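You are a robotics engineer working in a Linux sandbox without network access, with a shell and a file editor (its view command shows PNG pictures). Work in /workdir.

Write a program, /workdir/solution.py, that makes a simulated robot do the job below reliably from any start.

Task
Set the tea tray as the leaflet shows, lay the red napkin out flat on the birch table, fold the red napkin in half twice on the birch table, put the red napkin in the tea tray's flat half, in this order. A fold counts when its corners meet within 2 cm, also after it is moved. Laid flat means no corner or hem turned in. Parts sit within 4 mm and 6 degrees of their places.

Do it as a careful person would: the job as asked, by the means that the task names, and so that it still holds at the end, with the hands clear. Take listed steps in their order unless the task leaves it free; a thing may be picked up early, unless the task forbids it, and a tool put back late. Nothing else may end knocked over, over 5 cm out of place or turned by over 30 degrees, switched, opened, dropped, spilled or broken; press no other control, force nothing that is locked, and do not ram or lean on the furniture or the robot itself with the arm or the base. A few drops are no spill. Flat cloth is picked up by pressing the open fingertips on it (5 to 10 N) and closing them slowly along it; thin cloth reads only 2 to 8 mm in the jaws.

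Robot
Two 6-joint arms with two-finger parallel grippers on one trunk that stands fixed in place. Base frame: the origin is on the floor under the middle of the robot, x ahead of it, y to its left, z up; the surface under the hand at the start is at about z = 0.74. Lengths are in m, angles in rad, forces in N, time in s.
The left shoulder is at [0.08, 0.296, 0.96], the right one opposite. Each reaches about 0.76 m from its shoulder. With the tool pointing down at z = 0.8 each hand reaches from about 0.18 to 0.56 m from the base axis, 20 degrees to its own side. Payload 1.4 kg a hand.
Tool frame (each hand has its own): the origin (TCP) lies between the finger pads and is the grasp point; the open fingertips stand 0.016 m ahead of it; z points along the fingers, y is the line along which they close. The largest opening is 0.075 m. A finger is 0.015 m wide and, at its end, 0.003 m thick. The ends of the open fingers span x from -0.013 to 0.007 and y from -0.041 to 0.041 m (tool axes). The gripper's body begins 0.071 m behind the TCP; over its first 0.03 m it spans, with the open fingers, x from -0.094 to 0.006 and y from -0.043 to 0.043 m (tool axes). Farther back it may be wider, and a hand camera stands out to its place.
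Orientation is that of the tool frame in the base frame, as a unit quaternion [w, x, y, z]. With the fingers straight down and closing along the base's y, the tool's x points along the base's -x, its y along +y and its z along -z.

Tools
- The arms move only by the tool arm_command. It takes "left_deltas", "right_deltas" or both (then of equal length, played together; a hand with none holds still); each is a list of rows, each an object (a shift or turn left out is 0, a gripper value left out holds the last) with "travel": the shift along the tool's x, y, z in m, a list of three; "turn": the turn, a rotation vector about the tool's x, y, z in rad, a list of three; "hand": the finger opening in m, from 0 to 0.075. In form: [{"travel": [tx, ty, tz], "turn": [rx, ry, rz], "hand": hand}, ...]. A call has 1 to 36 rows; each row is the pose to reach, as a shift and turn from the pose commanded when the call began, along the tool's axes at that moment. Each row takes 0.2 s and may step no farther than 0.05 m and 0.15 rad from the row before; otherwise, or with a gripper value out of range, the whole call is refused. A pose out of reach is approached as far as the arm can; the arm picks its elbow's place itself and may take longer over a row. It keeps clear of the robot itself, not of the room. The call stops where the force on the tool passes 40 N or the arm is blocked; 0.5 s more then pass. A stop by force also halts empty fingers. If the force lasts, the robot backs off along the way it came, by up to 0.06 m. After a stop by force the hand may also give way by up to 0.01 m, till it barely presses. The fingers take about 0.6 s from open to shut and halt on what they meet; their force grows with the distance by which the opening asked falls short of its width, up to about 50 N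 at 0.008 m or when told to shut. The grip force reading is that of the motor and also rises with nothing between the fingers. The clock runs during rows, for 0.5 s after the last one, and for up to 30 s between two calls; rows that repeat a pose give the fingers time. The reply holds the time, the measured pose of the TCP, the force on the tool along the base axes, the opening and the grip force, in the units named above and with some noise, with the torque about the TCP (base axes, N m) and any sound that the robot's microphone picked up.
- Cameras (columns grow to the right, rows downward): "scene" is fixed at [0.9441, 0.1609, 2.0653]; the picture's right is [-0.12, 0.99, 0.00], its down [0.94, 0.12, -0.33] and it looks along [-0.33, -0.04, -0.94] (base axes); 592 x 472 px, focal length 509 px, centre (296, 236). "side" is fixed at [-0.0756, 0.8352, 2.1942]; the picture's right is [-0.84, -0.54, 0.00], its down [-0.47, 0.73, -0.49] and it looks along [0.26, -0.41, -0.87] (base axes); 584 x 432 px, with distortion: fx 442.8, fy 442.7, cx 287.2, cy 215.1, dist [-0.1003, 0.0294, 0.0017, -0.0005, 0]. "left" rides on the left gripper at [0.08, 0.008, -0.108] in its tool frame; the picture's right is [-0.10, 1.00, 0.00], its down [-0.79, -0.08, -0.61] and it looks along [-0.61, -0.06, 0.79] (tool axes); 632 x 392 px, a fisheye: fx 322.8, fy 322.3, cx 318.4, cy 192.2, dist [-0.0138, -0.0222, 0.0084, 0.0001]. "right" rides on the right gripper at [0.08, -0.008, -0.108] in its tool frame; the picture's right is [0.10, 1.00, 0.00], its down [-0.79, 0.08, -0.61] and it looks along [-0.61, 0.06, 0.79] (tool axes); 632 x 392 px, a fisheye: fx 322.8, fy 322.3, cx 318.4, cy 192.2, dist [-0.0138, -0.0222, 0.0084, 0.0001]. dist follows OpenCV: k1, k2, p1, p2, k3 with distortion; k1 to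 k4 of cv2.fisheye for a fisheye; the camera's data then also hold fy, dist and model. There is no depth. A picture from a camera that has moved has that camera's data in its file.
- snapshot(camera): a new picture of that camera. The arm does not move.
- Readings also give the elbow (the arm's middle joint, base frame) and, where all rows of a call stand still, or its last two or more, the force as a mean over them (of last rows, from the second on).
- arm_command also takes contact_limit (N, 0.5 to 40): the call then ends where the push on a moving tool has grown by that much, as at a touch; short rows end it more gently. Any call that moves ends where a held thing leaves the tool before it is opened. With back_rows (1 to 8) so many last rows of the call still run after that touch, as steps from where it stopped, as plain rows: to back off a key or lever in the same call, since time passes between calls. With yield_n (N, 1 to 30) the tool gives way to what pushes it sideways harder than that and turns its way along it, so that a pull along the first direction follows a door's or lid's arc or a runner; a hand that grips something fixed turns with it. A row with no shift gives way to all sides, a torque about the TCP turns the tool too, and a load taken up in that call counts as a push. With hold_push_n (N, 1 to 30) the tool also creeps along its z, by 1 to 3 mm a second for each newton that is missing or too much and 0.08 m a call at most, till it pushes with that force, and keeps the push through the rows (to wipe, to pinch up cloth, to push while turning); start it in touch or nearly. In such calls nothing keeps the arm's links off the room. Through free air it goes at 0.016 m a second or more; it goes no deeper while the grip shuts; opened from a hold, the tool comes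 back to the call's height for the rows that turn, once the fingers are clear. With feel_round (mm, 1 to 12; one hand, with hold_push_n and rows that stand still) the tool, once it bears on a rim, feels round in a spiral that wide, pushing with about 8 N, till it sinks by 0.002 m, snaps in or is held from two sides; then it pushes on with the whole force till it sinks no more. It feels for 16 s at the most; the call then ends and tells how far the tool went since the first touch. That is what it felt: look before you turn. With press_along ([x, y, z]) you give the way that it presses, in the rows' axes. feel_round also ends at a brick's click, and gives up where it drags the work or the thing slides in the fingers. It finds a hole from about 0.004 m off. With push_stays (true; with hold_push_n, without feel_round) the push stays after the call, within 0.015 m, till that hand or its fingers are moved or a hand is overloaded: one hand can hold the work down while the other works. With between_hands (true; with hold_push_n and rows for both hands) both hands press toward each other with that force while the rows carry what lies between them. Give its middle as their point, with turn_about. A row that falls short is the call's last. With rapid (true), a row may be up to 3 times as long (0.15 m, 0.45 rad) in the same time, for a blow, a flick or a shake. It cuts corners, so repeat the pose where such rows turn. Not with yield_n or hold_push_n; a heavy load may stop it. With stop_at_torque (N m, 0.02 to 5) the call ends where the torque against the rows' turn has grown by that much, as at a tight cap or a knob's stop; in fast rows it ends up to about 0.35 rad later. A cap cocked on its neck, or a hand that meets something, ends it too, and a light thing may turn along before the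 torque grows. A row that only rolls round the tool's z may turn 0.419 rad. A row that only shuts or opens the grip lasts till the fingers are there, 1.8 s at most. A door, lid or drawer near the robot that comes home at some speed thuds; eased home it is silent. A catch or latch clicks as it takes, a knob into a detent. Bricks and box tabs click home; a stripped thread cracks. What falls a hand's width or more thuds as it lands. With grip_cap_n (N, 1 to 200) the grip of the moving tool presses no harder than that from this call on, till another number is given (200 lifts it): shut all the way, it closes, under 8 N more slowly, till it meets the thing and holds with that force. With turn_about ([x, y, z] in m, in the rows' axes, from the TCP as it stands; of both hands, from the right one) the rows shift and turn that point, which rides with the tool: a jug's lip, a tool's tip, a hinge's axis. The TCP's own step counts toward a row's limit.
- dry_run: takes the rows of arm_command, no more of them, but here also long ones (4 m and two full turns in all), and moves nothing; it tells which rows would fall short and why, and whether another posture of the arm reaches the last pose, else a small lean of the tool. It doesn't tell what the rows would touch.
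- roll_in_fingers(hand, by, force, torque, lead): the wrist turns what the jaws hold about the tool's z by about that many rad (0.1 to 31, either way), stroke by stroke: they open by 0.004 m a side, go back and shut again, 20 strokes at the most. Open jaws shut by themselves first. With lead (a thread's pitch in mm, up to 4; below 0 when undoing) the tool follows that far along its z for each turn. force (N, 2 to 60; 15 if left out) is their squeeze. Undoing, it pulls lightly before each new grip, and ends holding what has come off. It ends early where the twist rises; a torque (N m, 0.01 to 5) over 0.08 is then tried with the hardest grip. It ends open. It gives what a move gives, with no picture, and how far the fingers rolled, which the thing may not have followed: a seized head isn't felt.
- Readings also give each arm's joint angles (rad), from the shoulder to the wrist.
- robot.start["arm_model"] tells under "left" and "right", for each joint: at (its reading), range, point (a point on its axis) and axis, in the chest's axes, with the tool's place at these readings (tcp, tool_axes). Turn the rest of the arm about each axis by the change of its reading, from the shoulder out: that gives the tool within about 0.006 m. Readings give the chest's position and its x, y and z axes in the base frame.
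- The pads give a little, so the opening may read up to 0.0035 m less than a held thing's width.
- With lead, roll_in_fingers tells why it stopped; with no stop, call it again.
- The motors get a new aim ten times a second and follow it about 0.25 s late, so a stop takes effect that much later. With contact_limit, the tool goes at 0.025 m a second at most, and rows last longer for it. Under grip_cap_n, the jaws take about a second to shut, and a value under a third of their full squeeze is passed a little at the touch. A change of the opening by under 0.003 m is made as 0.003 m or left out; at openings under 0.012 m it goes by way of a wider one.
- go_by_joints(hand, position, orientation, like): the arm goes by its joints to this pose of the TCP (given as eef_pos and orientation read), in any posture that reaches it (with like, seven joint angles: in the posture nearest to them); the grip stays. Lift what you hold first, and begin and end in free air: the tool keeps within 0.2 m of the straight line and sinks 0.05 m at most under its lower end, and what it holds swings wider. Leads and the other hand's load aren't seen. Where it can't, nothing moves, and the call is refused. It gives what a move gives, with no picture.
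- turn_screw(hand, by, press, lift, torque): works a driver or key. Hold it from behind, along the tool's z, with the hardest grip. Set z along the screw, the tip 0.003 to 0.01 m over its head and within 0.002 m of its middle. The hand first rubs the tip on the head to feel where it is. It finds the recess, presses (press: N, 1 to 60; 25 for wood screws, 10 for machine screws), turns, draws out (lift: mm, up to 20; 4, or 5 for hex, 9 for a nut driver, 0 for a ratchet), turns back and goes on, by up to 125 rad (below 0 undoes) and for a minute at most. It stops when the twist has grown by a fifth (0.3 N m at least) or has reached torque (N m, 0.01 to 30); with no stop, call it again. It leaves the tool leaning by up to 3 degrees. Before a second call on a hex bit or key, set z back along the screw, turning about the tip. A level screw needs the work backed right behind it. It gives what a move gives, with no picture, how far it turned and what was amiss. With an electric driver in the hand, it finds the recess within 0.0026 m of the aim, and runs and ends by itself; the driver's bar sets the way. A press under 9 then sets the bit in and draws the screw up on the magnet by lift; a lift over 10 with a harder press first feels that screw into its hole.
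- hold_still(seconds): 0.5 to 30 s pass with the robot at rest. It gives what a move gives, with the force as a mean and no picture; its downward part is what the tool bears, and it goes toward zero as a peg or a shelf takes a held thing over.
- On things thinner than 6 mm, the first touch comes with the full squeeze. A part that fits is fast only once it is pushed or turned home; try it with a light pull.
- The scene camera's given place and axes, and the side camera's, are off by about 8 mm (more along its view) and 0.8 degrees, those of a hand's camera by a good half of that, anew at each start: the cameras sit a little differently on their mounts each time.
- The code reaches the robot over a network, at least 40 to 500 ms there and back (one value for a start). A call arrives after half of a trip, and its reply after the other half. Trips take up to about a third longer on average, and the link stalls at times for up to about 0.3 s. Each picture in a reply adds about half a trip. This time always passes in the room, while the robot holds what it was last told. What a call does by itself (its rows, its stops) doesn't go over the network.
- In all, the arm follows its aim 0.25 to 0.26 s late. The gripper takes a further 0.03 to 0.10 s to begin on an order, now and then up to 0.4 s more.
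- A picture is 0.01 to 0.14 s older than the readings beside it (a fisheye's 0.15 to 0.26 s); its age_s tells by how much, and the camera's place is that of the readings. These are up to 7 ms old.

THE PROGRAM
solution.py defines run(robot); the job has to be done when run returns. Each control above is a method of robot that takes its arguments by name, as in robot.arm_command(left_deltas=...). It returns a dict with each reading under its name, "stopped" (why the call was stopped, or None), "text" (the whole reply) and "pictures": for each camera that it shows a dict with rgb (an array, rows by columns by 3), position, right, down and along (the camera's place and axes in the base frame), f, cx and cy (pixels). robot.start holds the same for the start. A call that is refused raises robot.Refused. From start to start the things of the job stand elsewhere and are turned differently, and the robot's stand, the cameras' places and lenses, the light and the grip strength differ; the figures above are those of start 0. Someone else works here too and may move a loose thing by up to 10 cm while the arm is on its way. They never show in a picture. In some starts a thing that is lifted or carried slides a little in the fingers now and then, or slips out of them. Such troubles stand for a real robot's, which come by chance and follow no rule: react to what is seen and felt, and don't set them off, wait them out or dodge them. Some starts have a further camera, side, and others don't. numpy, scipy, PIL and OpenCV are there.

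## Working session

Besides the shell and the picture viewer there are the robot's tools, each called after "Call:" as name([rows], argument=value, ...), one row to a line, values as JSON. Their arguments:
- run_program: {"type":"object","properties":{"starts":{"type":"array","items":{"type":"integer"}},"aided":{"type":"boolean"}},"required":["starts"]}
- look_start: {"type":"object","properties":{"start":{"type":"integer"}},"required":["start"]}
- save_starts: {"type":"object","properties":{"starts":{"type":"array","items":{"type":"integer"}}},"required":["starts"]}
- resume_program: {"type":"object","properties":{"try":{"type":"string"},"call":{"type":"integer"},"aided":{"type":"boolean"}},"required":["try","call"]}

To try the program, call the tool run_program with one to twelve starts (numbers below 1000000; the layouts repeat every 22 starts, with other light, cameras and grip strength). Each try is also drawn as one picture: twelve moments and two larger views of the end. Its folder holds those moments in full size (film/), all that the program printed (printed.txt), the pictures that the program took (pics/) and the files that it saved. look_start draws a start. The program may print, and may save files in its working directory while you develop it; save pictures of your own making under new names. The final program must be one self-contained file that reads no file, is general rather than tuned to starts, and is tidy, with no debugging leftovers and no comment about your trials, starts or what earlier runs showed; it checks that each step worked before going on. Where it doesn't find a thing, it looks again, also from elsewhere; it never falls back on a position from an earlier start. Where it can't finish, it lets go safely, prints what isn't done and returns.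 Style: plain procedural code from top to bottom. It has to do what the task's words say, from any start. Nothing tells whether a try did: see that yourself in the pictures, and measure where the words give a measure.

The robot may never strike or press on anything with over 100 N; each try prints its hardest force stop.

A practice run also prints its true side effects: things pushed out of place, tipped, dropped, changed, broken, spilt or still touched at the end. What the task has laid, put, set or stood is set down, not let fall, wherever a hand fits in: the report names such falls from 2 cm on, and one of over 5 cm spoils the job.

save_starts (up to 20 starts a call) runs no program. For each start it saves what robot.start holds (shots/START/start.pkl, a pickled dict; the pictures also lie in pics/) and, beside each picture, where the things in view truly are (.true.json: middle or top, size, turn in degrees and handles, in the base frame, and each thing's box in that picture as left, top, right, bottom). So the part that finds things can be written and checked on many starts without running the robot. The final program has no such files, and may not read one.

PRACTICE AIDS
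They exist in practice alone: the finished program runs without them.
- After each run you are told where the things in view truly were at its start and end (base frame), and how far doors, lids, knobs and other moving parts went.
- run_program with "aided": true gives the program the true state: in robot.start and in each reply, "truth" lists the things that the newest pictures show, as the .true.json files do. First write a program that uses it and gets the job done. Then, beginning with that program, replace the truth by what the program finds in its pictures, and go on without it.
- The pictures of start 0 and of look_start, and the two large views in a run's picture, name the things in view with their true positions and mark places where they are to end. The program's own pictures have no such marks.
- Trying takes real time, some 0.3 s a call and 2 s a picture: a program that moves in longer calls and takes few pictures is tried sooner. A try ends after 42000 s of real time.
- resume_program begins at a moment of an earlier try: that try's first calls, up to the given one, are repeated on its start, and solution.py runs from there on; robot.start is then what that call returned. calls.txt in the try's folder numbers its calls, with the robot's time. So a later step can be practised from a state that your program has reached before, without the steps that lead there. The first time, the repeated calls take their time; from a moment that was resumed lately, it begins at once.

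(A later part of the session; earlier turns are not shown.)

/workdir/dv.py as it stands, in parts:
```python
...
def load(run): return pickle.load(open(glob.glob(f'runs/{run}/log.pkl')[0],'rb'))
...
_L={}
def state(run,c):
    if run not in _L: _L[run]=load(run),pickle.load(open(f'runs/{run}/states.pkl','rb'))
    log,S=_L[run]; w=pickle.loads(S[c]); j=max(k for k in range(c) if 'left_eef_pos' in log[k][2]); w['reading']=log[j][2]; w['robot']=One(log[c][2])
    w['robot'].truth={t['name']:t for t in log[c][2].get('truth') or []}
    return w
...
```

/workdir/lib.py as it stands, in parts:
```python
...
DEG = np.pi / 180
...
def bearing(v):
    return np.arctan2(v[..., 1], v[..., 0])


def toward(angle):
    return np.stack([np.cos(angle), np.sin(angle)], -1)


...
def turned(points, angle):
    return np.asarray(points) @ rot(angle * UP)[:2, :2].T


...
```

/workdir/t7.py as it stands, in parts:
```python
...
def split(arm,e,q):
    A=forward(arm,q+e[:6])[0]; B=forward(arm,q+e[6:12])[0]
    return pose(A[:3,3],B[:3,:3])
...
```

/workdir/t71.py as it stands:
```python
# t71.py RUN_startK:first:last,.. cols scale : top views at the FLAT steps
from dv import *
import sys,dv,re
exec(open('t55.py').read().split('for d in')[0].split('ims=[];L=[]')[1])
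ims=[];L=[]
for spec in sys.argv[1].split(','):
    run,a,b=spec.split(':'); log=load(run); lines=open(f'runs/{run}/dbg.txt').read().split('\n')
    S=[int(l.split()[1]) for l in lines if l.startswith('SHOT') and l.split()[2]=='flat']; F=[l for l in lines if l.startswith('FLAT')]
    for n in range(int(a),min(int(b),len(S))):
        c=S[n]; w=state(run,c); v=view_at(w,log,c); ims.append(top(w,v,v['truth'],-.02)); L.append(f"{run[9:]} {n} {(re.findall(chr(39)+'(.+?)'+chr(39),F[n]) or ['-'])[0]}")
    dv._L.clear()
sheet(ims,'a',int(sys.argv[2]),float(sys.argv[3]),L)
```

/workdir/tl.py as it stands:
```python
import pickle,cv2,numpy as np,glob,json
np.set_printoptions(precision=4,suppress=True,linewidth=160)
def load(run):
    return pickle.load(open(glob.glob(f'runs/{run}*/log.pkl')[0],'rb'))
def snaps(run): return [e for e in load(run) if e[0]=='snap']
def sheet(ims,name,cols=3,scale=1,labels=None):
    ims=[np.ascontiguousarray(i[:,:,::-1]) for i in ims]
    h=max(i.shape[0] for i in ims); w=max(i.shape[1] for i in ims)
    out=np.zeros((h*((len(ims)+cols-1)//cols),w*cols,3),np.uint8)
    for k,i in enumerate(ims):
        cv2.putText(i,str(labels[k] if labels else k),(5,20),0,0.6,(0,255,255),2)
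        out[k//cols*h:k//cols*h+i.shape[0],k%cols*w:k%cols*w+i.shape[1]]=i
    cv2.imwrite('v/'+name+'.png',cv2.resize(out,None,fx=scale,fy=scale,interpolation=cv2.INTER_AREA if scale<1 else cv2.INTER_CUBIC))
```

View /workdir/v/f2.png

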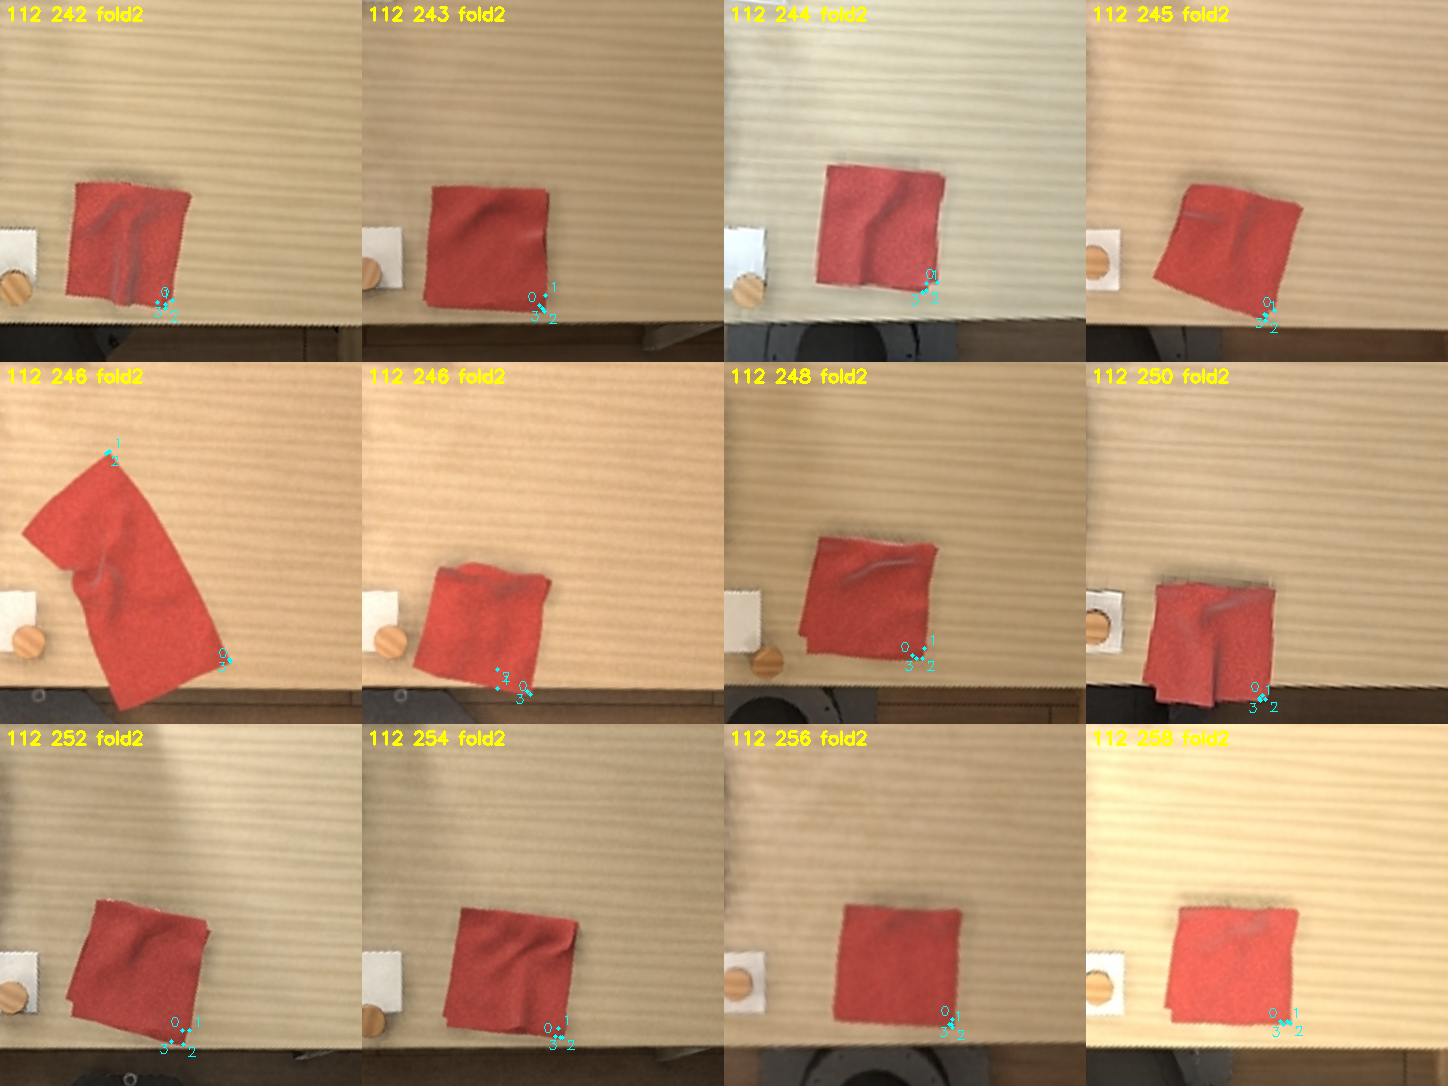

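View /workdir/v/tr.png

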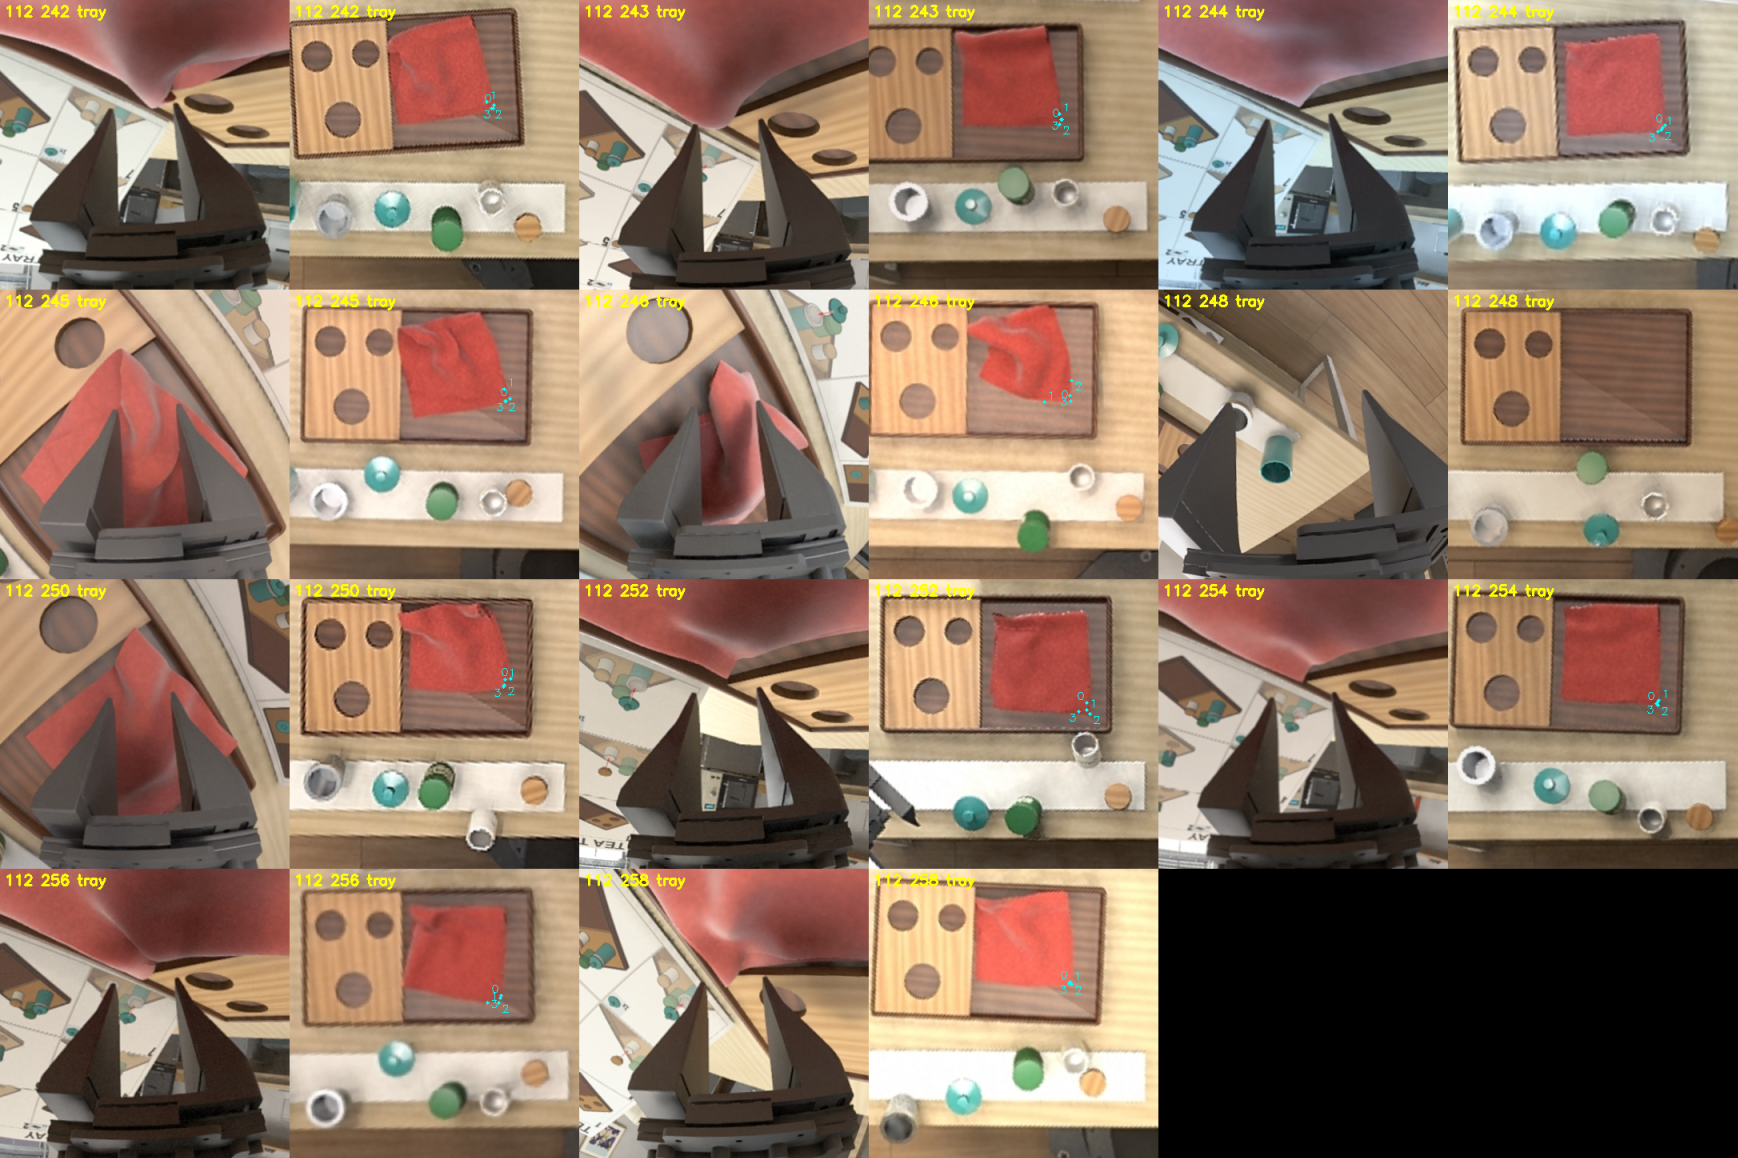

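```bash
cd /workdir && python3 t71.py 112_start255:6:13,112_start255:17:24 5 1 && grep "^SHOT.*flat" runs/112_start255/dbg.txt | cut -c1-140 | sed -n '7,8p;12p;19p;23p'; for d in runs/112_*; do echo -n "${d:14} "; grep -A14 "^FOLD1" $d/dbg.txt | grep -E "pinch|  fold" | tr -d "\n" | sed 's/array//g; s/  */ /g' | cut -c1-200; echo; done
```

```text
SHOT 159 flat t 296 open 0.99 top 25 sides [308, 308, 296, 308] diag [440, 422] z [2, 8, 1, 25] w [749, 749]
SHOT 175 flat t 322 open 1.0 top 23 sides [309, 305, 300, 307] diag [440, 423] z [2, 9, 1, 23] w [749, 749]
SHOT 241 flat t 445 open 0.98 top 23 sides [308, 308, 297, 307] diag [438, 424] z [2, 9, 1, 23] w [746, 749]
SHOT 396 flat t 717 open 1.0 top 24 sides [312, 304, 298, 307] diag [442, 420] z [1, 9, 1, 24] w [749, 746]
SHOT 462 flat t 840 open 1.0 top 23 sides [311, 309, 299, 305] diag [439, 425] z [1, 9, 1, 23] w [746, 749]
242  fold 0.51 {'l': [(-62, 40), (-73, 42)], 'r': [(-242, 30), (90, 41)]} pinch {'l': (0.002, ([ 2.7, -2.8, -1. ]))}

243  fold 0.72 {'l': [(-62, 30), (-90, 41)], 'r': [(-242, 40), (90, 31)]} pinch {'l': (0.0023, ([ 3.2, -4.9, -1.3]))}

244  fold 0.3 {'l': [(-61, 40), (-73, 42)], 'r': [(-61, 30), (-90, 36)]} pinch {'l': (0.0022, ([ 2.4, -4.3, -1. ]))}

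245  fold 0.76 {'l': [(-75, 40), (-73, 42)], 'r': [(-255, 40), (90, 41)]} pinch {'l': (0.0019, ([ 2.1, -2.9, -1.1]))}

246  fold 0.34 {'l': [(-62, 30), (-90, 31)], 'r': [(-242, 40), (90, 41)]} pinch {'l': (0.0016, ([ 3.9, -4.6, -0.9]))}

248  fold 0.72 {'l': [(-60, 40), (-75, 46)], 'r': [(-240, 30), (90, 22)]} pinch {'l': (0.002, ([ 4.1, -3.9, -1.1]))}

250  fold 0.43 {'l': [(-44, 40), (-90, 49)], 'r': [(-44, 30), (-90, 22)]} pinch {'l': (0.0022, ([ 2.6, -2.9, -0.6]))}

252  fold 0.57 {'l': [(-45, 40), (-73, 42)], 'r': [(-225, 30), (90, 41)]} pinch {'l': (0.0019, ([ 2. , -0.9, -1.1]))}

254  fold 0.85 {'l': [(-73, 40), (-90, 41)], 'r': [(-253, 40), (90, 31)]} pinch {'l': (0.0022, ([ 3.4, -3.8, -1.1]))}

255 
256  fold 0.18 {'l': [(-58, 40), (-90, 49)], 'r': [(-238, 20), (90, 14)]} pinch {'l': (0.0021, ([ 5.2, -3.8, -0.8]))}

258  fold 0.85 {'l': [(-59, 40), (-90, 41)], 'r': [(-239, 40), (90, 31)]} pinch {'l': (0.0022, ([ 2.3, -2.8, -1. ]))}
```

View /workdir/v/a.png

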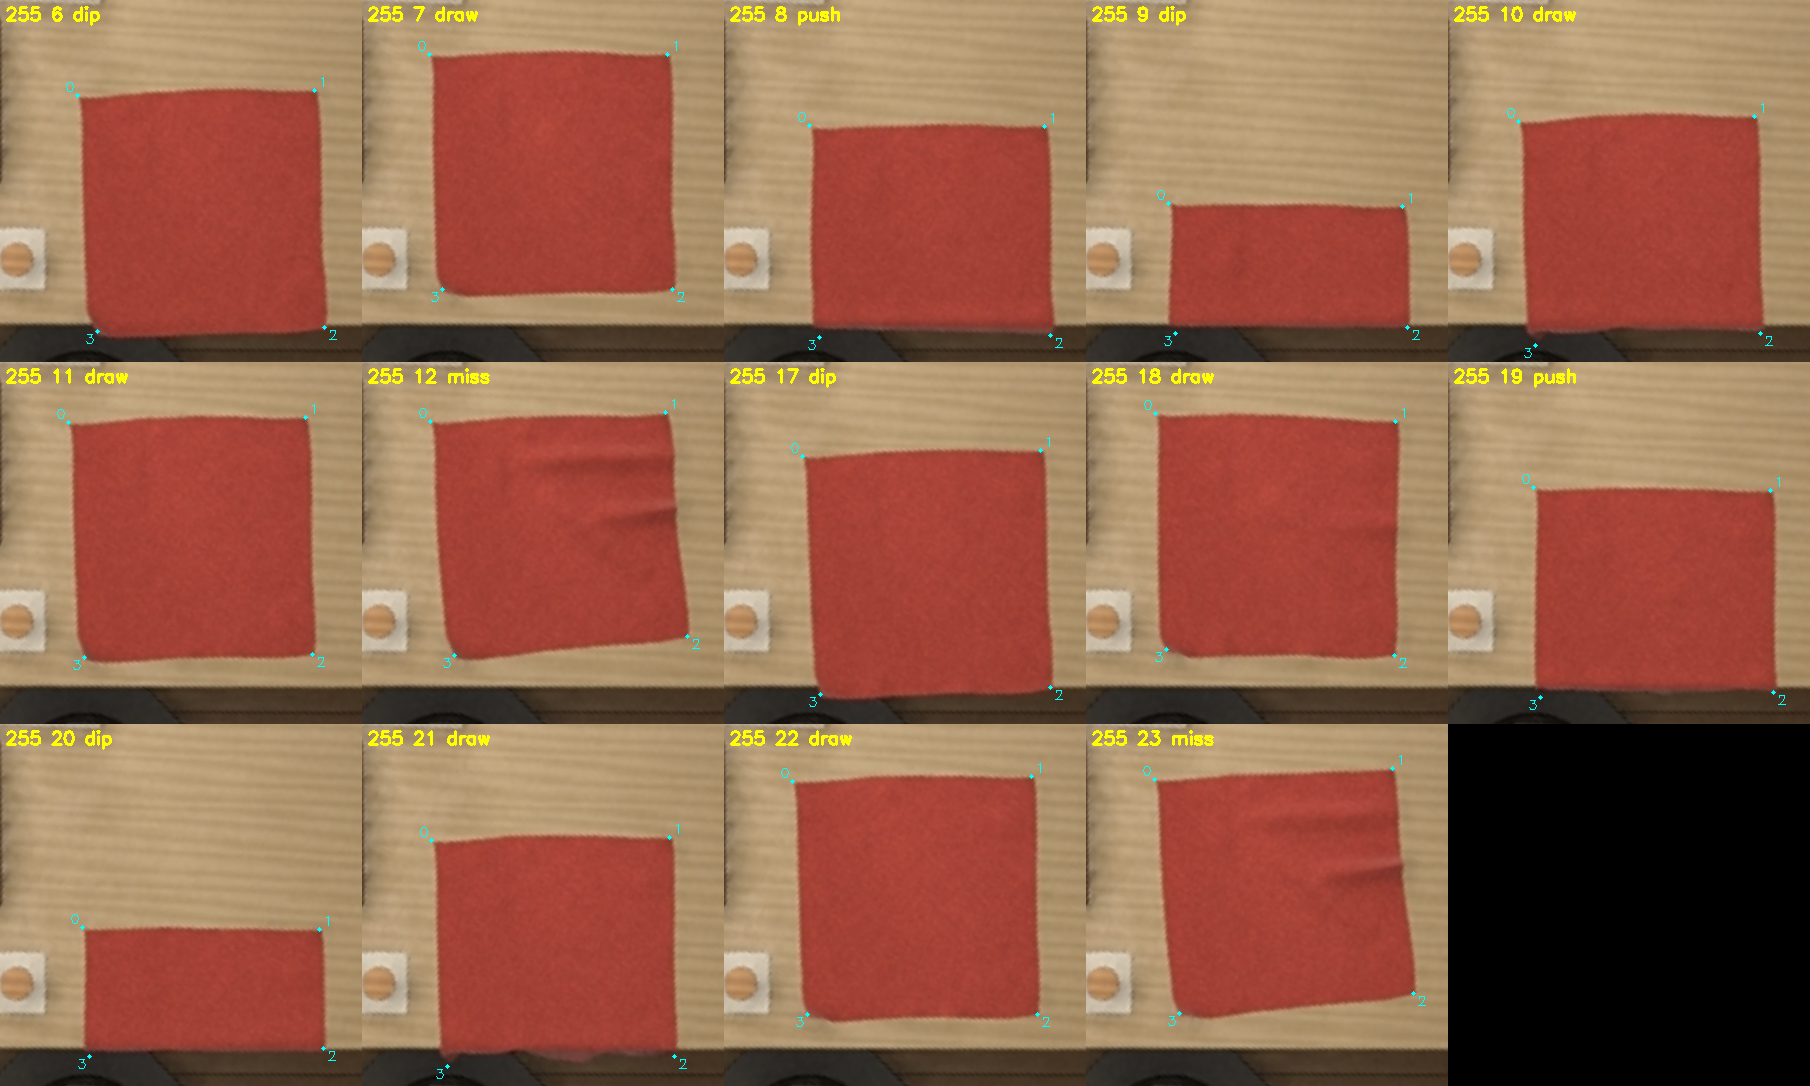

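```bash
cd /workdir && cat dv.py | head -60; cat > t74.py <<'E'
# t74.py RUN : true corners about their mean (along trail, to the right, z) at the shots of fold 2 and transport
from dv import *
import sys,dv
for d in sorted(glob.glob(f'runs/{sys.argv[1]}_start*')):
    run=d[5:]; log=load(run); shots=[(int(l.split()[1]),l.split()[2]) for l in open(d+'/dbg.txt') if l.startswith('SHOT')]
    ks=[i for i,s in enumerate(shots) if s[1]=='fold2']
    if not ks: continue
    def C(c):
        while True:
            T={t['name']:t for t in log[c][2].get('truth') or []}
            if 'red napkin' in T: return np.array(T['red napkin']['own_corners'])
            c+=1
    k=ks[-1]; w=state(run,shots[k][0]); t=w['trail']; r=turned(t,np.pi/2); print(run,'trail',round(bearing(t)/DEG))
    for c,tag in [s for s in shots[k-2:k+1]]+[s for s in shots if s[1]=='tray'][-1:]:
        c=C(c); 
        if tag=='tray': t=toward(w['places']['tray'][2]+np.pi); r=turned(t,np.pi/2)
        e=c-c.mean(0); z=e[:,2] if tag=='hang' else c[:,2]-.74
        print(f'   {tag:6}',' '.join(f'{i}:({e[i,:2]@t*1000:3.0f},{e[i,:2]@r*1000:3.0f},{z[i]*1000:3.0f})' for i in range(4)))
    dv._L.clear()
E
python3 t74.py 112
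```

```text
import pickle,cv2,numpy as np,glob,json
from lib import *
from tl import sheet
np.set_printoptions(precision=4,suppress=True,linewidth=170)
def load(run): return pickle.load(open(glob.glob(f'runs/{run}/log.pkl')[0],'rb'))
def world(run,tag):
    return pickle.load(open(f'runs/{run}/w_{tag}.pkl','rb'))
class One:
    def __init__(s,r): s.r=r; s.log=[]
    def snapshot(s,camera): return s.r
def view_at(w,log,i):
    j=max(k for k in range(i) if 'left_eef_pos' in log[k][2])
    w['reading']=log[j][2]; w['robot']=One(log[i][2])
    v=take(w,log[i][1]['camera']); v['call']=i; v['truth']={t['name']:t for t in log[i][2].get('truth') or []}
    return v
def views(w,log,names=None):
    return [view_at(w,log,i) for i,e in enumerate(log) if e[0]=='snapshot' and (names is None or e[1]['camera'] in names)]
def draw(view,outline,good=None,scale=2,camera=None,im=None,color=None):
    if im is None: im=cv2.resize(np.clip(view['rgb'],0,255).astype(np.uint8),None,fx=scale,fy=scale,interpolation=cv2.INTER_CUBIC)
    px=project(view,outline[:,:3],camera)
    for k,p in enumerate(px):
        if abs(p).max()<3000:
            c=color or ((0,255,0) if good is None or good[k] else (255,0,255))
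            cv2.circle(im,tuple(np.round(((p+.5)*scale-.5)*16).astype(int)),16,c,-1,cv2.LINE_AA,4)
    return im
def alltruth(log):
    T={}
    for e in log:
        for t in e[2].get('truth') or []: T.setdefault(t['name'],t)
    return T
import io,contextlib
def quiet(f,*a,**k):
    o=io.StringIO()
    with contextlib.redirect_stdout(o): r=f(*a,**k)
    return r,o.getvalue()
_L={}
def state(run,c):
    if run not in _L: _L[run]=load(run),pickle.load(open(f'runs/{run}/states.pkl','rb'))
    log,S=_L[run]; w=pickle.loads(S[c]); j=max(k for k in range(c) if 'left_eef_pos' in log[k][2]); w['reading']=log[j][2]; w['robot']=One(log[c][2])
    w['robot'].truth={t['name']:t for t in log[c][2].get('truth') or []}
    return w
def calls(run):
    if run not in _L: _L[run]=load(run),pickle.load(open(f'runs/{run}/states.pkl','rb'))
    return sorted(_L[run][1])
def overlay(w,v,name,frame=None,size=200,scale=2):
    f=w['parts'][name] if frame is None else frame
    o=part_outline(name,f,v['pose'][:3,3]); o=o[~hidden(o[:,:3],v['pose'][:3,3],drums_of({name:f}))]
    vv=dict(v,rgb=255*(v['rgb']/255)**.7); im=draw(vv,o,scale=scale,color=(255,0,255))
    c=project(v,apply(f,UP*height(name)/2))
    return cv2.getRectSubPix(im,(int(size*scale),int(size*scale)),tuple(float(a) for a in c*scale))
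112_start242 trail 180
   hang   0:(-17,  6, -1) 1:( 20,-11,  9) 2:(  7,  6, -5) 3:(-11, -2, -2)
   laid   0:( -5, 10,  1) 1:( -1,-10,  9) 2:(  6,  1,  2) 3:(  1, -0,  1)
   fold2  0:( -5,  9,  1) 1:( -1,-10, 10) 2:(  6,  0,  2) 3:(  1,  0,  1)
   tray   0:( -1,  5,  6) 1:( -7, -7, 16) 2:(  4,  0,  7) 3:(  4,  2,  6)
112_start243 trail 180
   hang   0:(-13, -5, -3) 1:( 16, -1, 12) 2:(  9,  4, -9) 3:(-14,  1, -2)
   laid   0:(  1, -4,  1) 1:(-14,  1, 14) 2:(  9,  2,  2) 3:(  4,  1,  1)
   fold2  0:(  0, -4,  1) 1:(-12,  3,  9) 2:(  8,  2,  2) 3:(  4, -0,  1)
   tray   0:(  0,  3,  6) 1:( -9, -2, 12) 2:(  8, -1,  7) 3:(  0,  1,  6)
112_start244 trail 180
   hang   0:(-12, 11,  1) 1:( 16, -7, 10) 2:(  1,  1, -4) 3:( -6, -4, -8)
   laid   0:( -6, 12,  1) 1:( -7, -3, 12) 2:(  4, -2,  1) 3:(  7, -7,  1)
   fold2  0:( -5, 12,  1) 1:( -5, -2, 11) 2:(  4, -3,  1) 3:(  7, -8,  1)
   tray   0:( -5,  5,  6) 1:( -1,  1, 15) 2:(  2, -1,  6) 3:(  4, -6,  6)
112_start245 trail 180
   hang   0:(-13,  3,  1) 1:( 12, -6,  9) 2:(  3,  6, -2) 3:( -2, -4, -6)
   laid   0:( -6,  9,  1) 1:( -2, -4, 10) 2:(  6, -2,  1) 3:(  1, -2,  1)
   fold2  0:( -6,  8,  1) 1:( -1, -4,  9) 2:(  7, -3,  1) 3:(  1, -2,  1)
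   tray   0:(  1,  6,  6) 1:(-14, -4, 14) 2:(  6, -2,  7) 3:(  6,  0,  6)
112_start246 trail 180
   hang   0:( 13, 16, -8) 1:( -6, -5, -6) 2:(-19,-15, 12) 3:( 13,  5,  3)
   laid   0:( 10, 22,  1) 1:(  4,-20,  0) 2:(-19,-20,  1) 3:(  6, 18,  2)
   fold2  0:( 10, 22,  1) 1:(  3,-20,  0) 2:(-21,-21,  1) 3:(  6, 19,  2)
   tray   0:( 10, 11,  6) 1:( 12,-32,  6) 2:(-24, 12,  6) 3:(  1,  9,  7)
112_start248 trail 180
   hang   0:(-21, -5, -3) 1:( 17,  4, 16) 2:(  3,  4, -6) 3:(  0, -4, -8)
   laid   0:(  1, -8,  1) 1:(-12,  8, 10) 2:(  5,  4,  2) 3:(  5, -3,  2)
   fold2  0:( -0, -8,  1) 1:( -9,  7,  9) 2:(  5,  4,  2) 3:(  5, -3,  2)
   tray   0:( -0, -8,  1) 1:( -9,  7,  9) 2:(  5,  4,  2) 3:(  5, -3,  2)
112_start250 trail 180
   hang   0:(-15, -1,  2) 1:( 13, -2,  5) 2:(  3,  4, -2) 3:( -0, -0, -6)
   laid   0:( -3,  1,  1) 1:( -1, -4,  8) 2:(  1,  5,  1) 3:(  3, -1,  1)
   fold2  0:( -3,  1,  0) 1:( -0, -3,  7) 2:(  1,  5,  1) 3:(  3, -2,  1)
   tray   0:( -6,  7,  6) 1:( -5, -1, 14) 2:(  4, -3,  7) 3:(  7, -4,  6)
112_start252 trail 180
   hang   0:(-16, -4, -4) 1:( 15, 14, 23) 2:(  6,  3, -9) 3:( -5,-13, -8)
   laid   0:( -7,  1,  1) 1:(-10, 10,  4) 2:( 11,  2,  1) 3:(  7,-14,  1)
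   fold2  0:( -8,  1,  1) 1:( -8, 10,  4) 2:( 10,  2,  1) 3:(  6,-13,  1)
   tray   0:(-11,  2,  6) 1:(  0,  2,  9) 2:(  7,  7,  6) 3:(  3,-12,  6)
112_start254 trail 180
   hang   0:(-16, -5, -3) 1:( 12,-10, 11) 2:(  7,  8, -2) 3:( -2,  7, -4)
   laid   0:(  3, -5,  1) 1:(-10, -3,  6) 2:(  4,  5,  2) 3:(  3,  3,  1)
   fold2  0:(  2, -5,  1) 1:( -8, -1,  6) 2:(  4,  4,  2) 3:(  3,  2,  1)
   tray   0:( -1, -1,  6) 1:( -4,  2, 10) 2:(  3,  0,  7) 3:(  1, -2,  6)
112_start256 trail 180
   hang   0:(-15,  0,  0) 1:( 16, -5,  7) 2:( 10,  2, -4) 3:(-10,  3, -3)
   laid   0:( -5,  0,  1) 1:(  0, -3,  8) 2:(  5,  2,  3) 3:(  0,  0,  2)
   fold2  0:( -6,  1,  1) 1:(  0, -2,  8) 2:(  5,  2,  2) 3:(  0, -0,  1)
   tray   0:( -6,  7,  6) 1:(  4,-15, 12) 2:(  5,  2,  6) 3:( -2,  5,  6)
112_start258 trail 180
   hang   0:(-23, -7, -2) 1:( 23,  2,  6) 2:( 20,  7,  0) 3:(-19, -2, -6)
   laid   0:( -1, -6,  1) 1:( -3,  2,  5) 2:(  1,  6,  2) 3:(  2, -2,  2)
   fold2  0:( -1, -7,  1) 1:( -1,  3,  5) 2:(  1,  6,  2) 3:(  2, -3,  2)
   tray   0:( -2, -1,  6) 1:( -1,  0, 10) 2:(  2,  2,  7) 3:(  1, -2,  6)
```

```bash
cd /workdir && grep -A2 "to tray" runs/112_*/dbg.txt | grep "cloth shift" | awk '{print $(NF-1),$NF}' | tr '\n' ';'; echo; sed -n 1,272p src/b_vision.py | grep -n "^def " ; grep -n -A22 "^def take" src/b_vision.py; grep -n -A32 "^def free_area" src/b_vision.py; sed -n 1,30p src/c_room.py
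```

```text
0.97 0.76;0.97 0.74;0.98 0.82;0.99 0.96;0.97 0.96;0.95 0.52;0.95 0.54;0.97 0.96;0.98 0.88;0.99 0.87;0.97 0.76;0.97 0.78;
4:def stated_pose(picture):
9:def take(w, name):
23:def camera_pose(w, view, errors):
30:def lens(view, local):
50:def project(view, points, camera=None):
54:def sample(image, pixels):
63:def box_corners(xs, ys, zs):
67:def hand_solids(width):
77:def paint_out(mask, view, camera, points):
86:def free_area(w, view, fingers=True):
118:def outline_of(points, along, outward, step):
122:def edge(a, b, outward, step, count=24):
126:def spokes(count):
131:def ring(centre, radius, step, count=40):
136:def placed(matrix, outline):
141:def in_picture(view, camera, outline):
150:def hidden(points, eye, drums):
164:def step_strength(steps, expected):
170:def find_edges(image, pixels, normals, expected, reach):
186:def fit(x, sigma, models, reaches, expected=None):
218:def agreement(found):
224:def match_scores(view, outline, candidates, blur, camera=None):
237:def edge_maps(view, reach):
249:def grid(*ranges):
255:def top_view(view, image, xs, ys, height=0.0):
262:def chroma(rgb):
268:def tints(w, view):
9:def take(w, name):
10-    """A new picture, with its lens and what is needed to work out where it was taken from."""
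11-    picture = w["robot"].snapshot(camera=name)["pictures"][name]
12-    view = {"name": name, "rgb": picture["rgb"].astype(np.float32), "stated": stated_pose(picture),
13-            "focal": np.array([picture["f"], picture.get("fy", picture["f"])]),
14-            "centre": np.array([picture["cx"], picture["cy"]]) - 0.5,
15-            "dist": picture.get("dist"), "fisheye": picture.get("model") == "fisheye", "blurred": {},
16-            "joints": {hand: joints_now(w, hand) for hand in HANDS},
17-            "openings": {hand: opening(w, hand) for hand in HANDS}}
18-    view["pose"] = camera_pose(w, view, w["errors"][name])
19-    view["free"] = free_area(w, view)
20-    return view
21-
22-
23-def camera_pose(w, view, errors):
24-    name = view["name"]
25-    if name in HANDS:
26-        return correction(w["arms"][name], errors, view["joints"][name]) @ view["stated"] @ small_motion(errors[15:])
27-    return view["stated"] @ small_motion(errors)
28-
29-
30-def lens(view, local):
31-    """Pixels of points that are given in the camera's own axes."""
86:def free_area(w, view, fingers=True):
87-    """1 where the picture shows the room, 0 where the robot or the lens's rim is in the way."""
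88-    mask = np.ones(view["rgb"].shape[:2], np.uint8)
89-    if view["fisheye"]:
90-        rows, columns = np.indices(mask.shape)
91-        mask[np.hypot(columns - view["centre"][0], rows - view["centre"][1]) > view["focal"][0]] = 0
92-    for hand in HANDS:
93-        tip, places = forward(w["arms"][hand], view["joints"][hand] + w["errors"][hand][:6])
94-        if hand == view["name"]:
95-            for solid in hand_solids(view["openings"][hand])[0 if fingers else -1:]:
96-                paint_out(mask, view, w["mounts"][hand] @ small_motion(w["errors"][hand][15:]), solid)
97-            continue
98-        stalk = box_corners((0.0, 0.105), (-0.022, 0.022), (-0.1, -0.135))
99-        for solid in hand_solids(view["openings"][hand]) + [stalk]:
100-            paint_out(mask, view, view["pose"], apply(tip, solid))
101-        ball = 0.05 * unit(box_corners((-1, 0, 1), (-1, 0, 1), (-1, 0, 1)))[::2]
102-        chain = np.vstack([places[1:], apply(tip, (-0.044, 0, -0.1))])
103-        for a, b in zip(chain, chain[1:]):
104-            paint_out(mask, view, view["pose"], np.vstack([a + ball, b + ball]))
105-    margin = 9 if view["name"] in HANDS else 5
106-    return cv2.erode(mask, np.ones((margin, margin), np.uint8), borderValue=0).astype(np.float32)
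107-
108-
109-# ---------------------------------------------------------------- fitting outlines to pictures
110-# An outline is an array with one row per point: place (3), direction of the edge (3), outward
111-# direction (3), and the colour step that is expected on going outward (3; zeros for any step).
112-
113-GAMMA = 2.2                                # a lens blurs light, so edges are placed in light, not in pixel values
114-ANY = (0, 0, 0)
115-BRIGHTER = np.array([0.5, 0.5, 0.0])
116-
117-
118-def outline_of(points, along, outward, step):

# ---------------------------------------------------------------- table, drying board and tray

TABLE = np.array([0.4, 0.6])             # half sizes
BOARD = np.array([0.039, 0.2495])
TRAY = np.array([0.1094, 0.1854])
BOARD_TOP = 0.008
TRAY_FLOOR, TRAY_INSERT, TRAY_RIM = 0.005, 0.0143, 0.021
TRAY_INSIDE = np.array([0.104, 0.1798])
INSERT_EDGE = 0.0266                       # the flat half lies to the right of this line
RECESSES = {"mint tea tin": (0.0525, 0.1408, 0.0254), "sugar pot": (0.0524, 0.0613, 0.0224),
            "tea cup": (-0.0521, 0.1048, 0.0294)}
FURNITURE = ("table", "board", "tray")


def box_outline(half, height, eye, step, counts, inset):
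    """The silhouette of a flat box: its foot on the sides that face the eye, its top on the others."""
    edges = []
    for axis in (0, 1):
        for side in (-1, 1):
            outward, along = side * np.eye(3)[axis], np.eye(3)[1 - axis] * (half[1 - axis] - inset)
            middle = outward * half[axis] + UP * (0 if side * eye[axis] > half[axis] else height)
            edges.append(edge(middle - along, middle + along, outward, step, counts[axis]))
    return np.vstack(edges)


def furniture_outline(name, eye):
    """The outline of the table, board or tray in its own frame, for an eye given in that frame."""
    if name == "table":
        return box_outline(TABLE, 0, eye, -BRIGHTER, (50, 30), 0.02)
```

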